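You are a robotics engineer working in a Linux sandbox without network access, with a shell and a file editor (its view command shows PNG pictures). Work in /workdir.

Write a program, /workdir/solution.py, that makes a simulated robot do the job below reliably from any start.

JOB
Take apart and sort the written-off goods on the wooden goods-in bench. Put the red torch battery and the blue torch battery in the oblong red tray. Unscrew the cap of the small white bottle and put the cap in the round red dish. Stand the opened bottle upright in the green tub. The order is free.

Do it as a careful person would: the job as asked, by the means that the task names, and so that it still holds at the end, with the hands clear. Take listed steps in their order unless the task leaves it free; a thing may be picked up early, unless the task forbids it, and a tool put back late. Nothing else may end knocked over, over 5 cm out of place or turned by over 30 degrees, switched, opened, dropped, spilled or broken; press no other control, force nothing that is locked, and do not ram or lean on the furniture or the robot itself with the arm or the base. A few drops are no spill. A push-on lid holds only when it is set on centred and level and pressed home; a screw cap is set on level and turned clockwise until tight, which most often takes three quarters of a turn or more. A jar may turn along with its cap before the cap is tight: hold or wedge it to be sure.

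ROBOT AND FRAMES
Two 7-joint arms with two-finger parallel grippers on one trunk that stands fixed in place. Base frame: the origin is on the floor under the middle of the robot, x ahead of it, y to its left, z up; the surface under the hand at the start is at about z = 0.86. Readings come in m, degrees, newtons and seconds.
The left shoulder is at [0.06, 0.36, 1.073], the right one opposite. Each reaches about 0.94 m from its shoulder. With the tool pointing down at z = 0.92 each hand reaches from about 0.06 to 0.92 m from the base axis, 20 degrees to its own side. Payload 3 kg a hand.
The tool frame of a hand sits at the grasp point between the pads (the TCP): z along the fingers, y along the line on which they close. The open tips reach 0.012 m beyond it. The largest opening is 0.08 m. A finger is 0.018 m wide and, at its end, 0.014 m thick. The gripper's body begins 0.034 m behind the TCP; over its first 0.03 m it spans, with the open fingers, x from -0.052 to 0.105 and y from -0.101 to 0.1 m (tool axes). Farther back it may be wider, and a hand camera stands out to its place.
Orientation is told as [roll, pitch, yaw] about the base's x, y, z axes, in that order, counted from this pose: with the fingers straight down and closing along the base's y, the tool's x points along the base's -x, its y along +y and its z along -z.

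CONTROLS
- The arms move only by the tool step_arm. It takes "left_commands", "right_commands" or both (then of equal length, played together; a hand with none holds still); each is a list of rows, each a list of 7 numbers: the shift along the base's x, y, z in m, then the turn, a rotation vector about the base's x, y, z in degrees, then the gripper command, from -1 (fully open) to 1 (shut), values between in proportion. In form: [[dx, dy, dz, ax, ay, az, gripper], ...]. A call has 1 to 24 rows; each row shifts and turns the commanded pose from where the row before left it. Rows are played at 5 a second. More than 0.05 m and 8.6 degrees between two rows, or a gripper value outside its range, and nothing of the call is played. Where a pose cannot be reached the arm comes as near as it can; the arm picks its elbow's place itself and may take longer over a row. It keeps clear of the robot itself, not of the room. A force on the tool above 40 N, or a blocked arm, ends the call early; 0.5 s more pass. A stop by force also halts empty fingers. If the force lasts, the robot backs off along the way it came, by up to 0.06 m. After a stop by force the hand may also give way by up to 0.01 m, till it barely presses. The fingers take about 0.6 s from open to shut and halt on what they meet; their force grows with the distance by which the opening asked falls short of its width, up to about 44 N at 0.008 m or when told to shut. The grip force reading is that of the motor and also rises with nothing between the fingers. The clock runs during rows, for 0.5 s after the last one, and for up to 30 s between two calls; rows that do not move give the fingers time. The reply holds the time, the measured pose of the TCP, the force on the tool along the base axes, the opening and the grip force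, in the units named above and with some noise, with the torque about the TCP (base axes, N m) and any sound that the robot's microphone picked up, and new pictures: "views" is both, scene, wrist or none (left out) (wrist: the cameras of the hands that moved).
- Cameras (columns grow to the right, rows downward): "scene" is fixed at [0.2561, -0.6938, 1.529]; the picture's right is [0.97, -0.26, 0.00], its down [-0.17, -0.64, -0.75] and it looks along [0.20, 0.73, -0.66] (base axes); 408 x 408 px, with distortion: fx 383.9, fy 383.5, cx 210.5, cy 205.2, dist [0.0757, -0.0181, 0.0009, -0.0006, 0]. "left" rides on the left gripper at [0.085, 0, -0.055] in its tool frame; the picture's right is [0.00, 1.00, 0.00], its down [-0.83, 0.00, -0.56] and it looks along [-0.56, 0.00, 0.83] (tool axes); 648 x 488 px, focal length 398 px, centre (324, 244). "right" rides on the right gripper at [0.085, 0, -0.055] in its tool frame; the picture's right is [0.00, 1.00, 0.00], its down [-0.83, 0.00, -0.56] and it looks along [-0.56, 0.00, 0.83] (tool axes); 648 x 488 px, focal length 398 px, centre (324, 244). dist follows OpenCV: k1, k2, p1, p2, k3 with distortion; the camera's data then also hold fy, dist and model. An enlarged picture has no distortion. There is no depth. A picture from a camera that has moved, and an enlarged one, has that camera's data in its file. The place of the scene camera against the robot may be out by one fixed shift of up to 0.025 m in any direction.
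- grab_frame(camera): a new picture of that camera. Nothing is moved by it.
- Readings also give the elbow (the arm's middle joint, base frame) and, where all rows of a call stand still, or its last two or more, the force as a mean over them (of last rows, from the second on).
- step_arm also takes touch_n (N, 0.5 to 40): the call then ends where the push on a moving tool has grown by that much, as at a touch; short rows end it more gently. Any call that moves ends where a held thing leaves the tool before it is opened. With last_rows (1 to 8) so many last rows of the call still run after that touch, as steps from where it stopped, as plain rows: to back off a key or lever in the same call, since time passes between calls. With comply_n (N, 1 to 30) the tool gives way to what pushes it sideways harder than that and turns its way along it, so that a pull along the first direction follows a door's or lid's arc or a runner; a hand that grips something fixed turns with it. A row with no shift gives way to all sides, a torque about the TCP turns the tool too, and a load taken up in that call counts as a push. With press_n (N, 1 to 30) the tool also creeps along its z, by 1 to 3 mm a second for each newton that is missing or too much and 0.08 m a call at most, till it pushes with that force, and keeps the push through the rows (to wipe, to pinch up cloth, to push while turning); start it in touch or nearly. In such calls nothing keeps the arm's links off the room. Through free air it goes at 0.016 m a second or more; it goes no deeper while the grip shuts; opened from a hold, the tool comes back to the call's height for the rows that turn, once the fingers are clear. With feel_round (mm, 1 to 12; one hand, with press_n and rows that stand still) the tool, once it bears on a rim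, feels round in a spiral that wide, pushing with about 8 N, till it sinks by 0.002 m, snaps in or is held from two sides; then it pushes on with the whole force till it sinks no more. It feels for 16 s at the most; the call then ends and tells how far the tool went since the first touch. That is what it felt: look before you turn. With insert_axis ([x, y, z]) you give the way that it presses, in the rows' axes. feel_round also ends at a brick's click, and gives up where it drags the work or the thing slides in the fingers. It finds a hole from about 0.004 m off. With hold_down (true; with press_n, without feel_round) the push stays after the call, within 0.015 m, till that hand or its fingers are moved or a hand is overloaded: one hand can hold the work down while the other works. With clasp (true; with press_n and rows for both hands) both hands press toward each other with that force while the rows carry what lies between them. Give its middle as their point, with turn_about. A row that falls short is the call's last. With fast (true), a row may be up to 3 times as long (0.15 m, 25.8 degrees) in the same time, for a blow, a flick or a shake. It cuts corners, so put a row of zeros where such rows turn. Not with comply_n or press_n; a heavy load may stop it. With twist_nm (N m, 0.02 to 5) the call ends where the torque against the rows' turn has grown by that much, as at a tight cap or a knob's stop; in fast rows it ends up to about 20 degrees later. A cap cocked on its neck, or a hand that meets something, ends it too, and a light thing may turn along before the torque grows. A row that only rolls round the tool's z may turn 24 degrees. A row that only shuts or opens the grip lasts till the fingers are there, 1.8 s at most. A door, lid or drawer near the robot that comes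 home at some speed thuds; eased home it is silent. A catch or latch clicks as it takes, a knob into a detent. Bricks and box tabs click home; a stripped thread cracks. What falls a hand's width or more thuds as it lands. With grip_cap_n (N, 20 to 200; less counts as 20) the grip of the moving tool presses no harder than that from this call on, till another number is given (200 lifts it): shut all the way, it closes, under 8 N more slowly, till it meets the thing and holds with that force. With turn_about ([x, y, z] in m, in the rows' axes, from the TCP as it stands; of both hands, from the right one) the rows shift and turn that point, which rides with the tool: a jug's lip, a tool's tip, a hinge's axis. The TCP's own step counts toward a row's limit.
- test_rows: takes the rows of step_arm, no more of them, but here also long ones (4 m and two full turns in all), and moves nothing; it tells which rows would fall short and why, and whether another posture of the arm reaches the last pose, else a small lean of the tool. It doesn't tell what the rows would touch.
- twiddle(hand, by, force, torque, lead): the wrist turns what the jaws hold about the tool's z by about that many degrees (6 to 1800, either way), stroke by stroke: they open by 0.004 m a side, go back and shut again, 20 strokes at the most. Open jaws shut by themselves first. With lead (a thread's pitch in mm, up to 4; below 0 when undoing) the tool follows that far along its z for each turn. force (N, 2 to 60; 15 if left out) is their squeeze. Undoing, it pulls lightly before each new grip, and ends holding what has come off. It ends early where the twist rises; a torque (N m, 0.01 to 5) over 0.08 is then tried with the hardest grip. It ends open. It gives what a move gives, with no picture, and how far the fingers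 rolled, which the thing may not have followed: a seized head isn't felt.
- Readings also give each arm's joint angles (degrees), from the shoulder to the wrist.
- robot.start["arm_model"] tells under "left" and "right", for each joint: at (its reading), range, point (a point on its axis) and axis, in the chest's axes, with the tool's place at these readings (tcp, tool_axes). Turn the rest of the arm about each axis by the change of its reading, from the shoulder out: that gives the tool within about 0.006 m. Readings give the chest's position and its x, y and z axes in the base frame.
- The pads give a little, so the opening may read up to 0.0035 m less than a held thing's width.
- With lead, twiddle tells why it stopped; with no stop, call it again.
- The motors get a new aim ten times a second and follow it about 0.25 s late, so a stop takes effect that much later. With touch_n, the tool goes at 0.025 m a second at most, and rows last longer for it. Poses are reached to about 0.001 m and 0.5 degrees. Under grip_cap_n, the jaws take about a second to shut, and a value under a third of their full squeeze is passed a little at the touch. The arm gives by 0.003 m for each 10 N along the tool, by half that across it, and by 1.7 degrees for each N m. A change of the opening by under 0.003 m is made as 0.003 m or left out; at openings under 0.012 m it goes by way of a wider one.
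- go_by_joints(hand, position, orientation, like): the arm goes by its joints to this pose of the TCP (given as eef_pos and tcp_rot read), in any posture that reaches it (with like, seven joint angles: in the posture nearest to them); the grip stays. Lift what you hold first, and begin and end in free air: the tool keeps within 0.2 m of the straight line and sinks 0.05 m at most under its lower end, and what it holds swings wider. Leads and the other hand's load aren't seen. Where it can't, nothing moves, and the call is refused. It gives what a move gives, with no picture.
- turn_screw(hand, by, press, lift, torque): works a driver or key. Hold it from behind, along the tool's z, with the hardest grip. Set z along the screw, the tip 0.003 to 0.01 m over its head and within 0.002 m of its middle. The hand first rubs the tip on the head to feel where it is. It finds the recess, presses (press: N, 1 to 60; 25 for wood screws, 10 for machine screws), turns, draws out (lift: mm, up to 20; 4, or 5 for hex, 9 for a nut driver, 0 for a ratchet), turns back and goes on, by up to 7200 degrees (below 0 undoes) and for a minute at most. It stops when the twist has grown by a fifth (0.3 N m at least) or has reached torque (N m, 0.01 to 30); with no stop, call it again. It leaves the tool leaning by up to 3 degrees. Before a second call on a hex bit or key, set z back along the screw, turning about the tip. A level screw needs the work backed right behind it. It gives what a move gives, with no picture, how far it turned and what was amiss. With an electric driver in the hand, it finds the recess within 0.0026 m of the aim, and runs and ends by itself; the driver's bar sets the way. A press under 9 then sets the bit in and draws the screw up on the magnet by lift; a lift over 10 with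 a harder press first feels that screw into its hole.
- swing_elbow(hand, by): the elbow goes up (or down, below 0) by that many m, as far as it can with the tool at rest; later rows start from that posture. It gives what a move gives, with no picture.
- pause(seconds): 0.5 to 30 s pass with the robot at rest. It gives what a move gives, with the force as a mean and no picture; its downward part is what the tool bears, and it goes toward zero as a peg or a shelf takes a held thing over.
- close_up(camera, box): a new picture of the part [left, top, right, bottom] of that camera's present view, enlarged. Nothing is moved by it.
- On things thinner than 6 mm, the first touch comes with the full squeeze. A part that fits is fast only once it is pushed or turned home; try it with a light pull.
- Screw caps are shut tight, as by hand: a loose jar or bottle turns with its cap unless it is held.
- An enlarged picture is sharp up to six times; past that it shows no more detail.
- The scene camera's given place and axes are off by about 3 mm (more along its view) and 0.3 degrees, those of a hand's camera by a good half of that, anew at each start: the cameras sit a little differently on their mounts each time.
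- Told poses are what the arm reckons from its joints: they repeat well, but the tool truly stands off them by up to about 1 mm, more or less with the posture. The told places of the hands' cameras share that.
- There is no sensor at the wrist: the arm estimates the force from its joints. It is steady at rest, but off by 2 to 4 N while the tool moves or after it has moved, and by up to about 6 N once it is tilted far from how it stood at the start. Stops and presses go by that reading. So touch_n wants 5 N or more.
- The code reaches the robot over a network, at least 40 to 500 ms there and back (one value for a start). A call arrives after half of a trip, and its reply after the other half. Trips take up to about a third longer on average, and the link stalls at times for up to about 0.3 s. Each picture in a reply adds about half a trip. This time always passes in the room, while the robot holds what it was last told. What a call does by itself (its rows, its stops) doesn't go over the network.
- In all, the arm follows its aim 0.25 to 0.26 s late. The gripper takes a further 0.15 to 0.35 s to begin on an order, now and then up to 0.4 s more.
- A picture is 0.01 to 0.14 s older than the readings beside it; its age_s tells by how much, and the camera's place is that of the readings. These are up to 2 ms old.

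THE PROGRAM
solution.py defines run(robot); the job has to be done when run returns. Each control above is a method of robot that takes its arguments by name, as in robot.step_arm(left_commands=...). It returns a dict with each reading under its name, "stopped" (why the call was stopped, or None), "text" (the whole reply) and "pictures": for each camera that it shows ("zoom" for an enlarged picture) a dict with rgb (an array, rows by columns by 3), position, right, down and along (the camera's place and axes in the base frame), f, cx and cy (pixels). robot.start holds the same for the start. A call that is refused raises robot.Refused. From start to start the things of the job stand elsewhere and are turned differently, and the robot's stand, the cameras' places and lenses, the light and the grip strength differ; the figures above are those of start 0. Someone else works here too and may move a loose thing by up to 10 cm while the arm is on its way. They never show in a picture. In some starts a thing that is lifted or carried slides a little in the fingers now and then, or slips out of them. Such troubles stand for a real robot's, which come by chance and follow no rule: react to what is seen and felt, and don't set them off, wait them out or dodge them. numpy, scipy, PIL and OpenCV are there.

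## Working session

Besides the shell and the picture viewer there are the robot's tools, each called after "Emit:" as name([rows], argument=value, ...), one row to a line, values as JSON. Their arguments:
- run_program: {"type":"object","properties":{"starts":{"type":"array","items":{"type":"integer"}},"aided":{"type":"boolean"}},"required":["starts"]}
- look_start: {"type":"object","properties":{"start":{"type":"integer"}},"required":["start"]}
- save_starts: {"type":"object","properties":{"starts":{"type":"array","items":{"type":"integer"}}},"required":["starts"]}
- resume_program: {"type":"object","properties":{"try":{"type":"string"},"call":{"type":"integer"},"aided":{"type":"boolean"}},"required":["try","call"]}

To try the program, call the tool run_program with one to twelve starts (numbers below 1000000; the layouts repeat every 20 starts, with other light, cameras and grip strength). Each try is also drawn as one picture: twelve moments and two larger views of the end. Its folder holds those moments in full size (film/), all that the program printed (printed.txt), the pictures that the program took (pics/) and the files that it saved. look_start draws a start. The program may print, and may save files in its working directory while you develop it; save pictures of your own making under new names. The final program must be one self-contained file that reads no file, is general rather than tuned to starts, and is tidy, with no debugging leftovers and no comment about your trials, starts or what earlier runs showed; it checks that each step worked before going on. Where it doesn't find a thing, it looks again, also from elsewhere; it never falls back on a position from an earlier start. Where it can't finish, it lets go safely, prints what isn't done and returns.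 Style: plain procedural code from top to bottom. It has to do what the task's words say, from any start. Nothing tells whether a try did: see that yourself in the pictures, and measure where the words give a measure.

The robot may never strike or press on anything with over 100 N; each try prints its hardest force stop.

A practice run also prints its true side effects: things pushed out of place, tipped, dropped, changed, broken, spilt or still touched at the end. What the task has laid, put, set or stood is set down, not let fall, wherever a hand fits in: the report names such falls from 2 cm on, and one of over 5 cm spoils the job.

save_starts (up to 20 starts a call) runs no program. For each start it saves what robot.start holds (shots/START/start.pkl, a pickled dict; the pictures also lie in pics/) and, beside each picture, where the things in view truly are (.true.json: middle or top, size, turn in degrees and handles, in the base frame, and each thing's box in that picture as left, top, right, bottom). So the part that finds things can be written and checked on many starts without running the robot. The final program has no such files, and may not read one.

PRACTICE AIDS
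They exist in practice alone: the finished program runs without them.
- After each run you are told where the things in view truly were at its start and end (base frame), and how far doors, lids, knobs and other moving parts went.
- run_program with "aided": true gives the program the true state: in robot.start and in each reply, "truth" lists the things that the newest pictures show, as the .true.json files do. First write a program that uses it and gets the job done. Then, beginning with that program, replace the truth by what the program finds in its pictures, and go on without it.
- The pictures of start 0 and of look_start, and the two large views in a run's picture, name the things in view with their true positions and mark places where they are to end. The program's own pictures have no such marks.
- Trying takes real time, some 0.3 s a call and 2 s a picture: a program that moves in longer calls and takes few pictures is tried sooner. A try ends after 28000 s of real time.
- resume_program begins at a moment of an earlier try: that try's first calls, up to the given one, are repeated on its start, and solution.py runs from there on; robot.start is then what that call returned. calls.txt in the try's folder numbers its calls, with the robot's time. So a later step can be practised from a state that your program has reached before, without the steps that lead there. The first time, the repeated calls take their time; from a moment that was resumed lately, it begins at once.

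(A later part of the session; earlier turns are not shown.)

```bash
cd /workdir && sed -n 420,680p src/c_act.py; cat src/z_dev.py; cat t_base.py t_s.py
```

```text
        move(job, hand, at_height(place, lowest), pace=0.0015, feel=True)
    if tool_pose(job, hand)[0][2] > place[2] + 0.028:
        raise Mishap(f"something is in the way of the {job['load'][hand]['name']}")


def let_go(job, hand):
    """Open the fingers, only a little so that they do not jam in a container, and rise clear."""
    load = job["load"][hand]
    job["things"][load["name"]] = carried(job, hand)
    job["load"][hand] = None
    job["set down"].add(load["name"])
    set_opening(job, hand, load["width"] + (0.008 if load["name"] == "cap" else 0.016))
    move(job, hand, tool_pose(job, hand)[0] + 0.05 * Z, pace=0.01)
    rise(job, hand, CLEAR + TIPS)


def put(job, hand, target):
    """Set a hand's load down in a container, and see that it is in there."""
    name = job["load"][hand]["name"]
    find(job, [target])
    look_into(job, hand, target, CLEAR + hang(job, hand), plan_spot(job, hand, target)[1])
    place, yaw = plan_spot(job, hand, target)
    move(job, hand, at_height(place, CLEAR + hang(job, hand)), yaw)
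    move(job, hand, place + 0.075 * Z, yaw, pace=0.02)
    if track(job, take_view(job, hand), target, GLIMPSED) > 0.015:
        raise Mishap(f"the {target} has moved")
    lower(job, hand, place)
    let_go(job, hand)
    confirm(job, hand, [name])


def confirm(job, hand, names):
    """See from above that these things are in their container."""
    rise(job, hand, BENCH + 0.29)
    view = look_into(job, hand, GOAL[names[0]], BENCH + 0.29)
    for name in names:
        track(job, view, name)
        if not is_done(job, name):
            raise Mishap(f"the {name} is not in the {GOAL[name]} as it should be")


def put_aside(job, hand):
    """Set a hand's load down at a free place on the bench."""
    turn_down(job, hand)
    place, yaw = plan_spot(job, hand, None)
    travel(job, hand, place + 0.1 * Z, yaw)
    lower(job, hand, place)
    let_go(job, hand)


def nearer_hand(place):
    return "left" if place[1] > 0 else "right"


def fetch(job, hand, name):
    """Pick a thing up. If it is out of this hand's reach, the other hand first brings it to the middle."""
    place = job["things"][name]["middle"]
    if hand != nearer_hand(place) and not reaches(hand, place):
        park(job, hand)
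        pick(job, OTHER[hand], name)
        put_aside(job, OTHER[hand])
    park(job, OTHER[hand])
    turn_down(job, hand)
    pick(job, hand, name)


# ---------------------------------------------------------------- opening the bottle

def release_body(job, holder):
    job["load"][holder] = None
    set_opening(job, holder, WIDE)


def hand_over(job, top, holder):
    """The holder grips the body of the bottle that hangs from the top hand."""
    if not is_level(job, holder):
        park(job, holder)
        travel(job, top, job["station"] + (GRIP["capped bottle"][0] - BODY_GRIP) * Z, 0)
        turn_level(job, holder)
        move(job, holder, beside(job, holder, 0.06), pitch=-90)
    move(job, top, job["station"] + (GRIP["capped bottle"][0] - BODY_GRIP) * Z, 0, pace=0.01)
    if not move(job, holder, beside(job, holder, 0.002), pitch=-90, pace=0.005, feel=True):
        turn_down(job, holder)
        raise Mishap("something is in the way of the hand that is to hold the bottle")
    close_on(job, holder, "bottle", carried(job, top), GRIP_ACROSS["bottle"])


def see_in_holder(job, top, holder):
    """Measure with the top hand's camera how the bottle sits in the holder, where it may have slid."""
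    view = take_view(job, top)
    grip, axes = tool_pose(job, holder)
    fits = []
    for bottle in (reshaped(carried(job, holder), kind) for kind in job["bottle kinds"]):
        guesses = [dict(bottle, middle=grip + tilt @ (bottle["middle"] - grip) - slide * Z, axes=tilt @ bottle["axes"])
                   for slide in (0, 0.008, 0.016) for tilt in (turn(X, angle) for angle in (0, -10, 10, -20, 20, -35, 35))]
        guesses.sort(key=lambda guess: -match(view, guess))
        fits += [refine(view, guess, [Y, Z], [X], STEPS[1:]) for guess in guesses[:4]]
    bottle = max(fits, key=lambda thing: thing["score"])
    if bottle["score"] < STILL_THERE:
        raise Mishap("the bottle is not seen in the hand that holds it")
    job["load"][holder].update(kind=bottle["kind"], middle=(bottle["middle"] - grip) @ axes, axes=axes.T @ bottle["axes"])


def top_of(bottle):
    return placed(bottle, (GRIP[bottle["kind"]][0] - SHAPES[bottle["kind"]]["height"] / 2) * Z)


def take_top(job, top, holder):
    """The top hand grips the cap, or the neck, of the bottle in the holder, which first sets it upright."""
    travel(job, top, job["station"] + 0.14 * Z, 0)
    for _ in range(3):
        see_in_holder(job, top, holder)
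        axis = carried(job, holder)["axes"][:, 2]
        lean = np.degrees(np.arctan2(SIDE[holder] * axis[1], axis[2]))
        if abs(lean) < 6:
            break
        move(job, holder, job["station"], pitch=np.clip(tool_angles(job, holder)[1] - lean, -115, -65))
    place = top_of(carried(job, holder))
    job["opening"][top] = GRIP["capped bottle"][1] + 0.024
    move(job, top, place + 0.03 * Z)
    if not move(job, top, place, pace=0.005, feel=True):
        raise Mishap("something is in the way of the hand that is to grip the bottle's top")
    close_on(job, top, "bottle", carried(job, holder), GRIP[job["load"][holder]["kind"]][1])


def unscrew(job, top, holder):
    """Turn the cap off the bottle that both hands hold, and lift it clear."""
    size = job["load"][top]["width"]
    set_opening(job, holder, 0, job["holding force"])
    cap = {"name": "cap", "kind": "cap", "width": size, "middle": 0.004 * Z, "axes": tool_axes(0, 0)}
    job["things"]["cap"] = dict(cap, middle=tool_pose(job, top)[0], lost=True)
    job["load"][top], job["bottle kinds"] = None, ["capped bottle", "open bottle"]
    job["now"].update(job["robot"].twiddle(hand=top, by=-720, force=SQUEEZE, torque=2, lead=-3))
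    gripped = abs(width(job, top) - size) < 0.003
    if gripped and move(job, top, tool_pose(job, top)[0] + 0.03 * Z, pace=0.004, feel=True):
        job["load"] = {top: cap, holder: reshaped(job["load"][holder], "open bottle")}
        job["bottle kinds"] = ["open bottle"]
        check_holds(job)
        return
    job["holding force"] = 200
    set_opening(job, top, size + 0.02)
    raise Mishap("the cap has not come off")


# ---------------------------------------------------------------- the job

def sort_away(job, name):
    """Take a loose thing to its container."""
    hand = nearer_hand(job["things"][GOAL[name]]["middle"])
    if holds(job, OTHER[hand], name):
        put_aside(job, OTHER[hand])
    if not holds(job, hand, name):
        fetch(job, hand, name)
    put(job, hand, GOAL[name])


def sort_bottle(job):
    """Go on with the bottle from where it is, till its cap is off or, if that is so, till it stands in the tub."""
    top, holder = job["top"], OTHER[job["top"]]
    if not is_held(job, "bottle"):
        fetch(job, top if is_upright(job["things"]["bottle"]) else holder, "bottle")
    if job["load"][holder] and not job["load"][top]:
        if not is_level(job, holder):
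            turn_level(job, holder)
        if np.linalg.norm(tool_pose(job, holder)[0] - job["station"]) > 0.01:
            move(job, holder, job["station"], pitch=-90)
        take_top(job, top, holder)
    if job["load"][holder] and (not is_capped(job) or tool_pose(job, top)[0][2] < HOLD_LEVEL + 0.064):
        release_body(job, holder)
    if is_capped(job):
        if not job["load"][holder]:
            hand_over(job, top, holder)
        unscrew(job, top, holder)
    else:
        park(job, holder)
        put(job, top, "tub")


def give_up(job, name):
    """Set a thing down on the bench if a hand still holds it."""
    if all(holds(job, hand, name) for hand in SIDE):
        release_body(job, OTHER[job["top"]])
    for hand in SIDE:
        if holds(job, hand, name):
            park(job, OTHER[hand])
            put_aside(job, hand)


def attempt(step, job, *arguments):
    """Run a step. Tells whether it worked, and prints why if not."""
    try:
        step(job, *arguments)
    except (Mishap, job["robot"].Refused) as mishap:
        print(f"Mishap: {mishap}.")
        return False
    return True


def work_on(job, name):
    find(job, [GOAL[name], name])
    if is_done(job, name):
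        return
    if name == "bottle":
        sort_bottle(job)
    else:
        sort_away(job, name)


def check_container(job, target):
    """See that what has been put in a container is still there."""
    names = [name for name in GOAL if GOAL[name] == target and is_done(job, name)]
    if names:
        hand = nearer_hand(job["things"][target]["middle"])
        park(job, OTHER[hand])
        confirm(job, hand, names)


def to_do(job):
    return [name for name in GOAL if not is_done(job, name) and not (name == "cap" and is_capped(job))]


def next_name(job):
    """The thing to work on: first what is in the top hand or in the bottle's way, then what is in the holder."""
    names = [name for name in to_do(job) if job["mishaps"][name] < TRIES + 3 * is_held(job, name)]
    return max(names, default=None, key=lambda name: (
        holds(job, job["top"], name), name == "cap" and is_inside(job, name, "tub"), is_held(job, name), -(job["mishaps"][name] // 3)))


def run(robot):
    job = {"robot": robot, "now": dict(robot.start), "things": {}, "set down": set(), "mishaps": dict.fromkeys(GOAL, 0),
           "bottle kinds": ["capped bottle"], "holding force": SQUEEZE,
           "opening": dict.fromkeys(SIDE, WIDE), "load": dict.fromkeys(SIDE), "wood": dict.fromkeys(SIDE, WOOD)}
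    attempt(find, job, [*CONTAINERS, *to_do(job)])
    bottle, tub = (job["things"].get(name, {"middle": np.zeros(3)})["middle"] for name in ("bottle", "tub"))
    job["station"] = np.clip(bottle, [0.44, -0.15, HOLD_LEVEL], [0.58, 0.15, HOLD_LEVEL])
    job["top"] = nearer_hand(tub)

    for _ in range(3):
        while name := next_name(job):
            if not attempt(work_on if job["mishaps"][name] < TRIES else give_up, job, name):
                job["mishaps"][name] += 1
                if not all(job["load"].values()):
                    attempt(find, job, to_do(job))
        checks = [attempt(check_container, job, target) for target in CONTAINERS]
        if all(checks):
            break
    for hand in SIDE:
        attempt(park, job, hand)

    for name, target in GOAL.items():
        print(f"{'Done' if is_done(job, name) else 'Not done'}: the {name} into the {target}.")

# ---- development wrapper
import pickle, sys, time, traceback
_real_run = run
_LOG = []
_OUT = open('dev.txt', 'w')
def _say(*a): print(*a, file=_OUT); _OUT.flush()
def _where():
    names=[f.name for f in traceback.extract_stack() if f.name in _FUNCS and f.name not in ('run','play','move','wait','set_opening','take_view','attempt','work_on')]
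    return '>'.join(names[-3:])
class _Spy:
    def __init__(s, r): s.r=r; s.start=r.start; s.Refused=r.Refused; s.n=0; _LOG.append(('start', r.start)); s.T={}; s.truth=r.start.get('truth',[]); s.t=0
    def __getattr__(s, name):
        def call(**kw):
            if s.n>900: raise SystemExit('too many calls')
            try: r=getattr(s.r,name)(**kw)
            except s.Refused as e: _say('REFUSED',name,e); raise
            s.n+=1; w=_where(); _LOG.append((w,r)); s.t=r.get('time',s.t)
            h=kw.get('hand') or kw.get('camera') or next((k[:-9] for k in kw if k.endswith('_commands')),None)
            extra=''.join(' ## '+l for l in r['text'].split('\n') if 'heard' in l or 'rolled' in l or 'strokes:' in l)
            if r.get('stopped'): extra+=' STOP '+r['stopped'][:75]
            if h and h+'_eef_pos' in r:
                _say(s.n,r['time'],w,h[0].upper(),r[h+'_eef_pos'],'yaw',round(r[h+'_tcp_rot'][2]),'F',r[h+'_contact_force'],'w',r[h+'_gripper_width'],'g',r[h+'_grasp_force'],'q',np.round(r[h+'_joint angles']).astype(int).tolist(),extra)
            elif extra: _say(s.n,name,extra)
            if r.get('truth'): s.truth=r['truth']
            return r
        return call
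_TN={'red battery':'torch battery','blue battery':'torch battery','bottle':'pill bottle','cap':'lid','dish':'ball dish','tray':'faulty goods tray','tub':'food waste tub'}
def _err(job,name,t):
    c=[x for x in job['robot'].truth if x['name']==_TN[name] and 'centre' in x]
    if not c: return ''
    m=t['middle']+(0.048-SHAPES[t['kind']]['height']/2)*t['axes'][:,2]*(name=='bottle')
    x=min(c,key=lambda x:np.linalg.norm(m-x['centre'])); return 'err %s tilt %s'%(((m-x['centre'])*1000).round().astype(int),x.get('tilt'))
def _desc(job,name,t): return ' '.join(map(str,(name,t['middle'].round(4),'U' if is_upright(t) else 'L%d'%heading(t['axes'][:,2]),round(t.get('score',0),2),_err(job,name,t))))
_note=note
def note(job, view, name, last):
    b=known(job).get(name); _note(job, view, name, last); t=known(job).get(name)
    _say('     note',_desc(job,name,t) if t is not b else name+' -')
_follow=follow; _last=[None]
def follow(*a): _last[0]=_follow(*a); return _last[0]
_track=track
def track(job, view, name, *a):
    try: off=_track(job, view, name, *a)
    except Mishap: _say('     track FAILED',_desc(job,name,_last[0])); raise
    _say('     track',_desc(job,name,_last[0]),'off %.1f'%(off*1000)); return off
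_refine=refine; _best=[None]
def refine(*a):
    t=_refine(*a)
    if _best[0] is None or t['score']>_best[0]['score']: _best[0]=t
    return t
_see=see_in_holder
def see_in_holder(job, top, holder):
    _best[0]=None
    try: _see(job, top, holder)
    finally:
        if _best[0]: _say('     in holder',_desc(job,'bottle',_best[0]),'axis',_best[0]['axes'][:,2].round(2))
_print=print; _R=[None]
def print(*a, **k):
    if not k:
        _print('PRINT',*a,file=_OUT)
        if str(a[0]).startswith('Done'): return
        a=('%.0f'%_R[0].t,)+a
    _print(*a, **k)
_FUNCS={k for k,v in globals().items() if callable(v) and not k.startswith('_')}
def run(robot):
    _R[0]=_Spy(robot)
    try: (globals().get('_test') or _real_run)(_R[0])
    except BaseException: _say(traceback.format_exc()); raise
    finally: pickle.dump(_LOG, open('log.pkl','wb'))

_POS={0: [0.511, 0.1577, 1.1462], 1: [0.6359, 0.1002, 1.1073], 2: [0.5799, 0.0992, 1.1053], 3: [0.5445, 0.0537, 1.2001], 4: [0.5745, 0.2657, 1.2015], 5: [0.4967, 0.1318, 1.1963], 6: [0.4725, 0.2412, 1.175], 7: [0.5665, 0.2739, 1.198], 8: [0.6185, 0.1461, 1.2038], 9: [0.6329, 0.1749, 1.1463], 10: [0.6172, 0.3237, 1.101], 11: [0.5036, 0.1631, 1.1196], 12: [0.4817, 0.3591, 1.1733], 13: [0.5791, 0.2741, 1.1459], 14: [0.5842, 0.2439, 1.2019], 15: [0.519, 0.1199, 1.2077], 16: [0.5749, 0.2675, 1.1783], 17: [0.5639, 0.3103, 1.1285], 18: [0.6331, 0.2538, 1.1809], 19: [0.6469, 0.2308, 1.1575]}
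def _layout(robot): return min(_POS,key=lambda i:np.linalg.norm(np.array(_POS[i])-robot.start['left_eef_pos']))
_F=[None]
def _drop(job,hand):
    _say('INJECT',_F[0],hand); _F[0]=None
    job['robot'].step_arm(**{hand+'_commands':[[0]*6+[-1]]*3}); job['now'].update(job['robot'].step_arm(**{hand+'_commands':[[0]*6+[1]]*5}))
    check_holds(job)
_put=put
def put(job,hand,target):
    n=job['load'][hand]['name']
    if _F[0] and _F[0][0]==n:
        what=_F[0][1]
        if what=='at':
            box=job['things'][target]['middle']; p=np.array([box[0]+_F[0][2],box[1]+_F[0][3],BENCH+_F[0][4]+hang(job,hand)])
            travel(job,hand,p,_F[0][5] if len(_F[0])>5 else 0,_F[0][6] if len(_F[0])>6 else 0); _drop(job,hand)
        if what=='holder': _drop(job,OTHER[hand])
    _put(job,hand,target)
_hand_over=hand_over
def hand_over(job,top,holder):
    if _F[0] and _F[0][0]=='capped':
        p=tool_pose(job,top)[0]; travel(job,top,np.array([p[0]+_F[0][1],p[1]+_F[0][2],BENCH+_F[0][3]+hang(job,top)]),_F[0][4],_F[0][5]); _drop(job,top)
    _hand_over(job,top,holder)
def _test(robot):
    _F[0]=_SCEN.get(_layout(robot)); print('scenario',_F[0]); _real_run(robot)
_SCEN={0:('cap','at',-0.09,0.0,0.16),1:('cap','at',0.0,0.012,0.16),2:('bottle','at',-0.08,0.14,0.12,0,15),7:('red battery','at',-0.03,0.0,0.1,30,30),9:('capped',0.06,-0.08,0.08,-60,-25),12:('bottle','at',0.0,0.0,0.075,0,45)}
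```

```bash
cd /workdir && cat src/b_see.py; cat lg.sh; cat showf.py; ls runs | tail -20
```

```text
# ---------------------------------------------------------------- shapes

def make_shape(profile, colours, tint, oblong=None):
    """A solid from (radius, height) pairs, with a colour for each band between two of them.

    The tint is the colour by which it is first picked out. With oblong (width to length) its
    cross-section is a rounded rectangle.
    """
    count, power = (64, 14) if oblong else (24, 2)
    angle = np.arange(count) * 2 * np.pi / count
    unit = np.stack([np.cos(angle), np.sin(angle), 0 * angle], axis=1)
    unit = unit / (np.abs(unit) ** power).sum(axis=1, keepdims=True) ** (1 / power) * [1, oblong or 1, 1]
    radius, height = np.max(profile, axis=0)
    rings = np.array([unit * r + Z * (h - height / 2) for r, h in profile])
    rise = np.diff(rings, axis=0)
    shares = (0.2, 0.5, 0.8)
    spots = np.stack([rings[:-1] + share * rise for share in shares], axis=1)
    facets = np.cross(np.roll(spots, -1, axis=2) - np.roll(spots, 1, axis=2), rise[:, None])
    return {"rings": rings, "spots": spots.reshape(-1, 3), "facets": facets.reshape(-1, 3),
            "colours": np.repeat(colours, len(shares) * count), "palette": sorted(set(colours)), "tint": tint,
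            "radius": radius, "height": height, "oblong": oblong}


CELL = [(0, 0), (0.0164, 0), (0.0164, 0.0585), (0, 0.0585)]
LETTERS = np.mgrid[-0.01:0.01:9j, -0.01:0.01:9j, -0.022:0.022:15j].reshape(3, -1).T
BODY = [(0, 0), (0.0235, 0), (0.026, 0.004), (0.026, 0.062), (0.0225, 0.071), (0.0178, 0.077)]
SHAPES = {
    "red battery": make_shape(CELL, ["pale", "red", "pale"], "red"),
    "blue battery": make_shape(CELL, ["pale", "blue", "pale"], "blue"),
    "capped bottle": make_shape(BODY + [(0.0178, 0.081), (0.0215, 0.081), (0.0215, 0.098), (0, 0.098)],
                                ["pale"] * 9, "pale"),
    "open bottle": make_shape(BODY + [(0.0178, 0.086), (0, 0.086)], ["pale"] * 7, "pale"),
    "cap": make_shape([(0, 0), (0.021, 0), (0.021, 0.016), (0, 0.016)], ["pale"] * 3, "pale"),
    "dish": make_shape([(0, 0), (0.037, 0), (0.06, 0.035), (0, 0.035)], ["red"] * 3, "red"),
    "tray": make_shape([(0, 0), (0.098, 0), (0.099, 0.044), (0, 0.044)], ["red"] * 3, "red", 0.687),
    "tub": make_shape([(0, 0), (0.068, 0), (0.0695, 0.059), (0, 0.059)], ["green"] * 3, "green", 0.886),
}


def turn(axis, degrees):
    return Rotation.from_rotvec(np.asarray(axis) * degrees, degrees=True).as_matrix()


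def placed(thing, points):
    """Points of a thing's shape in the base frame. A thing is a dict with kind, middle and axes."""
    return points @ thing["axes"].T + thing["middle"]


def solid(thing, scale=1.0):
    return placed(thing, scale * SHAPES[thing["kind"]]["rings"].reshape(-1, 3))


def reshaped(thing, kind):
    """The same thing as another kind, with its foot at the same place."""
    growth = SHAPES[kind]["height"] - SHAPES[thing["kind"]]["height"]
    return dict(thing, kind=kind, middle=thing["middle"] + growth / 2 * thing["axes"][:, 2])


def is_upright(thing):
    return thing["axes"][2, 2] > 0.9


def heading(vector):
    return np.degrees(np.arctan2(vector[1], vector[0]))


def depth_inside(container, point):
    """How far a point lies inside a container's rim, seen from above; below 0 outside."""
    rim = placed(container, SHAPES[container["kind"]]["rings"][-2])[:, :2]
    return cv2.pointPolygonTest((rim * 1000).astype(np.float32), (point[0] * 1000, point[1] * 1000), True) / 1000


# ---------------------------------------------------------------- pictures

def ramp(value, low, high):
    return np.clip((value - low) / (high - low), 0, 1)


def project(view, points):
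    rays = points - view["position"]
    depth = np.maximum(rays @ view["along"], 0.01)
    return np.stack([view["cx"] + view["f"] * (rays @ view["right"]) / depth,
                     view["cy"] + view["f"] * (rays @ view["down"]) / depth], axis=-1)


def sample(image, pixels):
    pixels = np.atleast_2d(pixels).astype(np.float32)
    values = cv2.remap(image, pixels.reshape(-1, pixels.shape[-2], 2), None, cv2.INTER_LINEAR)
    return values.reshape(pixels.shape[:-1] + image.shape[2:])


def wood_colour(chroma, guess):
    """The commonest colour near the guess: the bench's wood, as this camera shows it."""
    values = chroma[::4, ::4].reshape(-1, 2)
    for reach in (0.2, 0.12, 0.08, 0.08):
        near = values[np.linalg.norm(values - guess, axis=1) < reach]
        if len(near) > len(values) / 10:
            guess = np.median(near, axis=0)
    return guess


def make_view(picture, wood):
    """A picture with its colour maps, taken relative to the wood."""
    view = dict(picture)
    light = np.log(cv2.GaussianBlur(picture["rgb"].astype(np.float32), (0, 0), 0.8) + 8)
    chroma = light[..., [0, 2]] - light[..., [1]]
    view["light"], view["wood"] = light, wood_colour(chroma, wood)
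    red, blue = np.moveaxis(chroma - view["wood"].astype(np.float32), -1, 0)
    redness, blueness = 0.85 * red + 0.52 * blue, 0.85 * blue - 0.52 * red
    view["blue"] = ramp(blue - 0.1 * np.maximum(red, 0), 0.42, 0.54)
    view["red"] = ramp(redness, 0.1, 0.24) * (1 - view["blue"])
    view["green"] = ramp(-redness, 0.1, 0.25)
    view["pale"] = ramp(blueness, 0.08, 0.2) * ramp(np.abs(redness), 0.25, 0.13) * (1 - view["blue"])
    around = cv2.morphologyEx(redness, cv2.MORPH_CLOSE, cv2.getStructuringElement(cv2.MORPH_ELLIPSE, (11, 11)))
    view["print"] = ramp(around - redness, 0.25, 0.45) * ramp(around, 0.4, 0.6) * (1 - view["blue"])
    view["open"] = np.ones(redness.shape, np.float32)
    return view


def without(view, solids):
    """A view less what these solids cover, each given by points on it."""
    view = dict(view, open=view["open"].copy())
    for points in solids:
        cv2.fillConvexPoly(view["open"], cv2.convexHull(project(view, points).astype(np.int32)), 0)
    return view


def past_walls(view, thing, containers):
    """A view less those parts of the containers' walls that stand between the camera and a thing."""
    panels = []
    for box in containers if thing["kind"] not in CONTAINERS else []:
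        foot, rim = placed(box, SHAPES[box["kind"]]["rings"][1:3])
        corners = np.stack([foot, rim, np.roll(rim, 1, axis=0), np.roll(foot, 1, axis=0)], axis=1)
        normals = np.cross(corners[:, 3] - foot, rim - foot)
        sides = [((point - foot) * normals).sum(axis=1) for point in (view["position"], thing["middle"])]
        panels += list(corners[sides[0] * sides[1] < 0])
    return without(view, panels)


def finger_solids(position, axes, width):
    """The two fingers of a hand, each as the corners of its tip and of its shank."""
    tip = [(x, y, z) for x in (-0.012, 0.012) for y in (-0.002, 0.018) for z in (-0.012, 0.014)]
    shank = [(x, y, z) for x in (-0.014, 0.014) for y, z in ((0.006, 0), (0.019, 0.006), (0.01, -0.04), (0.04, -0.04))]
    return [position + ((np.array(part) + Y * width / 2) * [1, side, 1]) @ axes.T
            for part in (tip, shank) for side in (-1, 1)]


def rim_of(points):
    """For each of the rays from the origin, where it leaves the points' convex hull, and the outward direction there."""
    corners = cv2.convexHull(points.reshape(-1, 2).astype(np.float32))[:, 0]
    outward = (np.roll(corners, -1, axis=0) - corners)[:, ::-1] * [1, -1]
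    outward /= np.linalg.norm(outward, axis=1, keepdims=True) + 1e-12
    slope = RAYS @ outward.T + 1e-12
    reach = (corners * outward).sum(axis=1) / slope
    leave = np.where(slope > 0, reach, np.inf)
    hit = leave.min(axis=1) > np.where(slope < 0, reach, 0).max(axis=1)
    return np.where(hit, leave.min(axis=1), 0), outward[leave.argmin(axis=1)]


def outline(view, thing):
    """Pixels round a thing's outline in a picture, the outward direction at each, and whether each is of use.

    Of no use is the metal end of a lying battery, which mirrors the bench. The side of a cap in a container
    takes on that colour, so there only its top counts.
    """
    middle = project(view, thing["middle"])
    rings = project(view, placed(thing, SHAPES[thing["kind"]]["rings"])) - middle
    if thing["kind"] == "cap" and thing.get("inside") and is_upright(thing):
        middle, rings = middle + rings[-1, 0], rings[-2:] - rings[-1, 0]
    radius, outward = rim_of(rings[:len(BODY)])
    if "bottle" in thing["kind"]:
        top_radius, top_outward = rim_of(rings[len(BODY) - 1:])
        radius, outward = np.maximum(radius, top_radius), np.where((top_radius > radius)[:, None], top_outward, outward)
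    useful = np.ones(len(RAYS), bool)
    end_on = (view["position"] - thing["middle"]) @ thing["axes"][:, 2]
    if "battery" in thing["kind"] and not is_upright(thing) and abs(end_on) > 0.04:
        useful = rim_of(rings[-2 if end_on > 0 else 1])[0] < radius - 0.5
    return middle + RAYS * radius[:, None], outward, useful


def border_match(view, thing):
    """How well a picture shows a border all along a thing's outline, and what share of that is in view."""
    pixels, outward, useful = outline(view, thing)
    scale = view["f"] / ((thing["middle"] - view["position"]) @ view["along"])
    steps = 0.8 + scale * np.array([0.0003, 0.0015, 0.004])
    pairs = pixels + np.array([-steps, steps])[..., None, None] * outward
    seen = sample(view["open"], pairs).min(axis=0) * useful
    inner, outer = np.stack([sample(view[colour], pairs) for colour in SHAPES[thing["kind"]]["palette"]], axis=1)
    contrast = ramp(np.abs(np.diff(sample(view["light"], pairs), axis=0)[0]).max(axis=-1), 0.04, 0.2)
    alike = np.minimum((inner * outer).sum(axis=0), 1)
    border = np.maximum(np.minimum(inner.sum(axis=0), 1) - alike * (1 - 0.75 * contrast), 0)
    border, seen = (border * seen).mean(axis=0), seen.mean(axis=0)
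    whole = border.sum() / max(seen.sum(), 1)
    weakest_third = ((THIRDS @ border + 4 * whole) / (THIRDS @ seen + 4)).min()
    return np.sqrt(whole * weakest_third), seen.mean()


def colour_match(view, thing):
    """How well a picture shows a thing's colours on the faces that are turned toward it.

    In a search each colour has to show in its own place; a thing that is expected there may show any of them.
    """
    shape = SHAPES[thing["kind"]]
    spots = placed(thing, shape["spots"])
    facing = np.maximum(((view["position"] - spots) * (shape["facets"] @ thing["axes"].T)).sum(axis=1), 0)
    spots = project(view, spots)
    facing = facing * sample(view["open"], spots)
    doubt = 0.02 * facing.sum() + 1e-12
    shown = {colour: sample(view[colour], spots) for colour in shape["palette"]}
    bands = {colour: shape["colours"] == colour for colour in (shown if is_upright(thing) else [shape["tint"]])}
    if view.get("searched"):
        tests = [(facing * band, shown[colour]) for colour, band in bands.items()]
    else:
        tests = [(facing * sum(bands.values()), np.minimum(sum(shown.values()), 1))]
    return ramp(min((weight @ hits + 0.5 * doubt) / (weight.sum() + doubt) for weight, hits in tests), 0.0, 0.55)


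def print_match(view, thing):
    """How well a picture shows the lettering that tells a lying red battery from the red containers."""
    if thing["kind"] != "red battery" or is_upright(thing) or not view.get("searched"):
        return 1.0
    spots = placed(thing, LETTERS)
    return ramp(sample(view["print"], project(view, spots)).mean(), 0.005, 0.04)


def match(view, thing):
    """How well a picture shows the thing in this pose, from 0 to 1."""
    if (thing["middle"] - view["position"]) @ view["along"] < 0.04:
        return 0.0
    border, shown = border_match(view, thing)
    return float((border * shown + UNSEEN * (1 - shown)) * colour_match(view, thing) * print_match(view, thing))


def refine(view, thing, shifts, pivots, steps=STEPS):
    """Shift a thing along the shifts and turn it about the pivots till it matches best."""
    best = dict(thing, score=match(view, thing))
    for step in steps:
        moves = [(sign * step * np.asarray(way), np.eye(3)) for way in shifts for sign in (1, -1)]
        moves += [(0, turn(axis, sign * step * 1200)) for axis in pivots for sign in (1, -1)]
        for _ in range(12):
            before = best
            for shift, rotation in moves:
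                trial = dict(best, middle=best["middle"] + shift, axes=rotation @ best["axes"])
                trial["score"] = match(view, trial)
                if trial["score"] > best["score"] + STICK * step:
                    best = trial
            if best is before:
                break
    return best


def likely_places(view, colour, radius, height, count):
    """Places on the bench over which a picture shows a patch of this colour and about this size."""
    cell = 0.004
    grid = np.stack(np.meshgrid(np.arange(0.15, 1.0, cell), np.arange(-0.8, 0.8, cell), indexing="ij"), axis=-1)
    pixels = project(view, np.dstack([grid, np.full(grid.shape[:2], BENCH + height)]))
    patch = sample(view[colour] * view["open"], pixels)
    size = radius / cell
    middle = cv2.GaussianBlur(patch, (0, 0), 0.6 * size)
    merit = (middle - 0.7 * cv2.GaussianBlur(patch, (0, 0), 1.6 * size)) * (middle > 0.2)
    places = []
    while len(places) < count and merit.max() > 0.05:
        row, column = np.unravel_index(merit.argmax(), merit.shape)
        places.append(grid[row, column])
        cv2.circle(merit, (int(column), int(row)), int(0.55 * size), 0, -1)
    return places


def resting(kind, place, axes, containers):
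    """A thing of this kind at rest on the bench, or on the floor of the container it is in."""
    shape = SHAPES[kind]
    inside = kind not in CONTAINERS and any(depth_inside(box, place) > 0.01 for box in containers)
    rise = shape["height"] / 2 if axes[2, 2] > 0.9 else shape["radius"]
    return {"kind": kind, "axes": axes, "inside": inside, "middle": np.array([*place[:2], BENCH + FLOOR * inside + rise])}


def settle(view, guess, containers, steps=STEPS):
    """The pose at rest, near a guess, that matches a picture best."""
    thing = resting(guess["kind"], guess["middle"], guess["axes"], containers)
    turns = SHAPES[thing["kind"]]["oblong"] or not is_upright(thing)
    return refine(past_walls(view, thing, containers), thing, [X, Y], [Z] if turns else [], steps)


def follow(view, thing, containers):
    """The pose at rest, within a few centimetres of where a thing was, that matches a picture best."""
    span = np.arange(-2, 3) * 0.007
    guesses = [resting(thing["kind"], thing["middle"] + [x, y, 0], thing["axes"], containers) for x in span for y in span]
    clear = past_walls(view, thing, containers)
    merits = [match(clear, guess) - STICK * np.linalg.norm(guess["middle"] - thing["middle"]) for guess in guesses]
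    return settle(view, guesses[np.argmax(merits)], containers)


def is_in_wall(thing, containers):
    return thing["kind"] not in CONTAINERS and any(-0.003 < depth_inside(box, thing["middle"]) < 0.017 for box in containers)


def search(view, kind, containers):
    """The poses at rest, standing and lying, in which a picture shows a thing of this kind best."""
    shape, view = SHAPES[kind], dict(view, searched=True)
    families = [[turn(Z, yaw) for yaw in range(0, 180, 15)] if shape["oblong"] else [np.eye(3)]]
    if kind not in CONTAINERS:
        ends = (0, 180) if "bottle" in kind else (0,)
        families += [[turn(Z, end + yaw) @ turn(Y, 90) for yaw in range(0, 180, 30)] for end in ends]
    places = likely_places(view, shape["tint"], shape["radius"], shape["height"] / 2, 90)
    if "battery" in kind:
        places += likely_places(view, "pale", shape["radius"], shape["height"], 10)
    if kind == "red battery":
        view["lettered"] = ramp(cv2.GaussianBlur(view["print"], (0, 0), 10), 0, 0.06)
        places += likely_places(view, "lettered", shape["radius"], shape["radius"], 15)
    found = []
    for family in families:
        guesses = [resting(kind, place, axes, containers) for place in places for axes in family]
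        guesses = [guess for guess in guesses if not is_in_wall(guess, containers)]
        guesses.sort(key=lambda guess: -np.prod(border_match(view, guess)) * colour_match(view, guess) * print_match(view, guess))
        rough = [settle(view, guess, containers, STEPS[:2]) for guess in guesses[:10]]
        rough.sort(key=lambda thing: -thing["score"])
        found += [thing for thing in rough if not is_in_wall(thing, containers)][:1]
    return [settle(view, thing, containers) for thing in found]
#!/bin/bash
# compact log view: lg.sh run from-regex count
sed -e 's/ q \[[^]]*\]//' -e 's/  */ /g' -e 's/stopped in //' -e 's/the force on the tool changed.*/touch/' -e 's/sort_bottle/sb/' -e 's/sort_away/sa/' $1/dev.txt | grep -v -E '^[0-9]+ [0-9.]+ [a-z_>]*(park|travel|rise|turn_down|turn_level) [^S]*$' | sed -n "/$2/,\$p" | head -${3:-30} | cut -c1-150
# showf.py run:pattern:nth ... : the picture before a matching dev.txt line, with colour maps
import pickle,sys,re
exec(open('ev.py').read().split("if __name__")[0])
ims=[]
for a in sys.argv[1:]:
    run,pat,nth=a.split(':'); n=0; hits=[]
    for l in open(f'runs/{run}/dev.txt'):
        m=re.match(r'(\d+) ',l)
        if m: n=int(m.group(1))
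        if re.search(pat,l): hits.append(n)
    n=hits[int(nth)]
    i,tag,cam,pic,S,tr=[f for f in frames(f'runs/{run}/log.pkl') if f[0]>n][0]
    view,held=viewof(pic,S,cam,truths(tr))
    m=(np.dstack([view['red']+view['pale'],view['green']+view['pale'],view['pale']+view['blue']]).clip(0,1)*255*(0.5+0.5*view['open'][...,None])).astype(np.uint8)
    print(a,i,tag,view['wood'].round(2)); ims.append(np.vstack([pic['rgb'],m]))
W=np.hstack(ims); k=min(0.7,1560/W.shape[1])
cv2.imwrite('v/m.png',cv2.resize(W,None,fx=k,fy=k,interpolation=cv2.INTER_AREA)[...,::-1])
009_start8
009_start9
010_start10
010_start11
010_start13
010_start14
010_start3
010_start9
011_start0
011_start1
011_start2
011_start5
011_start7
011_start8
012_start0
012_start1
012_start12
012_start2
012_start7
012_start9
```

```bash
cd /workdir && grep -n -E '^(5[5-9]|6[0-9]|7[0-9]|8[0-9]|9[0-2]) |PRINT|in holder' runs/012_start12/dev.txt | sed -e 's/  */ /g' | head -60 | cut -c1-260; ls runs/012_start12 runs/012_start12/film
```

```text
1:PRINT scenario ('bottle', 'at', 0.0, 0.0, 0.075, 0, 45)
27:PRINT Mishap: the bottle slipped out of the right hand.
52:55 126.1 put>look_into>travel R [0.5449, -0.1499, 1.1463] yaw 1 F [-1.0, 4.3, 0.0] w 0.0432 g 21.9 q [-7, -7, 29, 114, 3, 72, 20] 
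53:56 128.1 put>look_into>travel R [0.5446, -0.1501, 0.9915] yaw -1 F [0.8, 2.0, -0.4] w 0.0432 g 21.9 q [-6, 3, 30, 128, -2, 50, 25] 
55:59 130.1 sort_away>put>put R [0.5504, -0.1483, 0.9912] yaw 0 F [0.1, 1.2, -1.4] w 0.0432 g 21.6 q [-6, 4, 30, 127, -3, 50, 25] 
56:60 131.2 sort_away>put>put R [0.5495, -0.1485, 0.9517] yaw 0 F [0.2, 3.0, 0.2] w 0.0432 g 21.9 q [-5, 8, 29, 129, -5, 44, 27] 
58:63 136.5 put>put>lower R [0.5498, -0.1491, 0.8839] yaw 0 F [0.3, 4.0, 0.2] w 0.0432 g 22.1 q [-7, 16, 29, 131, -14, 36, 33] 
59:64 137.8 put>put>lower R [0.5504, -0.1476, 0.8774] yaw 0 F [0.4, 2.3, 0.9] w 0.0432 g 22.5 q [-6, 18, 29, 130, -15, 35, 34] 
60:65 139.2 put>put>let_go R [0.5504, -0.1476, 0.8775] yaw 0 F [0.3, 2.4, 1.0] w 0.0513 g 0.1 q [-6, 18, 29, 130, -15, 35, 34] 
61:66 141.0 put>put>let_go R [0.5499, -0.1485, 0.9279] yaw 0 F [-1.0, 5.1, -2.2] w 0.0513 g 0.0 q [-8, 11, 31, 130, -8, 41, 29] 
62:67 142.4 put>let_go>rise R [0.5502, -0.1478, 0.9917] yaw 0 F [-0.5, 2.8, -3.3] w 0.0513 g 0.0 q [-8, 4, 32, 127, -3, 50, 25] 
63:68 144.6 put>confirm>rise R [0.5496, -0.1485, 1.1502] yaw 0 F [1.5, 2.7, 0.7] w 0.0513 g 0.1 q [-8, -6, 30, 113, 3, 72, 21] 
64:69 145.8 confirm>look_into>travel R [0.5525, -0.1481, 1.1502] yaw 0 F [-0.3, 3.0, -0.1] w 0.08 g 0.1 q [-8, -5, 30, 112, 3, 72, 21] 
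67:72 149.1 sort_bottle>take_top>travel R [0.5644, 0.0502, 1.1942] yaw 0 F [0.4, 3.4, 0.3] w 0.08 g 0.0 q [8, 22, 40, 77, -14, 87, 47] 
68: in holder bottle [0.5632 0.0535 1.0774] U 0.77 err [-1 0 1] tilt 0 axis [-0. -0. 1.]
69:75 151.3 sort_bottle>take_top R [0.5632, 0.053, 1.1556] yaw 0 F [-0.6, 3.3, -0.4] w 0.0679 g 0.0 q [7, 21, 40, 83, -14, 81, 47] 
70:76 153.3 sort_bottle>take_top R [0.5632, 0.0535, 1.1258] yaw 0 F [0.4, 3.2, 1.3] w 0.0679 g 0.0 q [6, 21, 40, 88, -13, 76, 47] 
71:77 156.1 sort_bottle>take_top>close_on R [0.5633, 0.0532, 1.1253] yaw 0 F [0.0, 3.4, 1.7] w 0.0371 g 21.2 q [6, 21, 40, 88, -13, 76, 47] 
72:79 159.0 sort_bottle>release_body L [0.5672, 0.055, 1.055] yaw -1 F [12.8, 3.2, -1.0] w 0.0786 g 0.0 q [42, 15, -31, 127, 104, 88, -138] 
73:80 160.3 sort_bottle>park>turn_down L [0.5603, 0.0786, 1.0554] yaw -92 F [-0.5, -3.7, -2.2] w 0.0798 g 0.9 q [40, 12, -32, 129, 99, 86, -139] STOP stopped in row 3 (right hand): the force on the tool passed its limit at 53
74:PRINT Mishap: the left hand did not get to [0.567 0.115 1.055].
75:82 163.0 sort_bottle>park>turn_down L [0.5551, 0.0935, 1.0552] yaw -97 F [-3.2, -2.9, -2.4] w 0.08 g 1.9 q [39, 10, -32, 131, 96, 86, -139] STOP stopped in row 3 (left hand): the force on the tool passed its limit at 57 
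76:PRINT Mishap: the left hand did not get to [0.561 0.137 1.055].
77:84 165.9 sort_bottle>park>turn_down L [0.5493, 0.1075, 1.0557] yaw -99 F [-2.9, -3.5, -3.1] w 0.0798 g 1.5 q [37, 9, -32, 132, 94, 86, -140] STOP stopped in row 4 (left hand): the force on the tool passed its limit at 48 
78:PRINT Mishap: the left hand did not get to [0.555 0.152 1.056].
79:86 168.7 sort_bottle>park>turn_down L [0.5445, 0.1236, 1.056] yaw -97 F [-2.0, -2.1, 0.0] w 0.0798 g 0.6 q [36, 7, -32, 133, 92, 86, -139] STOP stopped in row 4 (left hand): the force on the tool passed its limit at 55 
80:PRINT Mishap: the left hand did not get to [0.549 0.167 1.056].
81:88 171.7 sort_bottle>park>turn_down L [0.5431, 0.1822, 1.057] yaw 30 F [1.2, -2.2, 1.2] w 0.0795 g 0.1 q [30, 10, -35, 133, 89, 98, -142] 
82:89 173.2 sort_bottle>park>turn_down L [0.565, 0.2711, 1.1346] yaw -55 F [1.0, -3.3, -0.5] w 0.0795 g 0.0 q [23, 7, -39, 125, 82, 106, -132] 
83:90 176.4 sort_bottle>park>turn_down L [0.5637, 0.3506, 1.1749] yaw -90 F [-1.2, -1.8, -1.6] w 0.0795 g 0.0 q [23, -11, -20, 115, -4, 76, -86] 
84:91 179.6 sort_bottle>park>travel L [0.3288, 0.4193, 1.2494] yaw 0 F [1.6, 0.1, -0.2] w 0.0795 g 0.0 q [0, -50, -8, 134, -6, 96, -5] 
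85:92 181.9 sort_bottle>put>travel R [0.655, -0.0662, 1.0886] yaw 0 F [1.2, 5.9, -0.4] w 0.0354 g 26.1 q [13, 58, 31, 28, -10, 124, 33] 
86:PRINT Mishap: the right hand did not get to [ 0.713 -0.15 1.071].
88:PRINT Mishap: the right hand did not get to [ 0.713 -0.15 1.071].
90:PRINT Mishap: the right hand did not get to [ 0.713 -0.15 1.071].
132:PRINT Mishap: the red battery slipped out of the left hand.
168:PRINT Not done: the bottle into the tub.
169:PRINT Done: the cap into the dish.
170:PRINT Done: the blue battery into the tray.
171:PRINT Done: the red battery into the tray.
runs/012_start12:
calls.txt
dev.txt
film
film.png
log.pkl
pics
printed.txt
solution.py

runs/012_start12/film:
00_0s.png
01_19s.png
02_36s.png
03_54s.png
04_73s.png
05_116s.png
06_146s.png
07_176s.png
08_213s.png
09_252s.png
10_298s.png
11_335s.png
```

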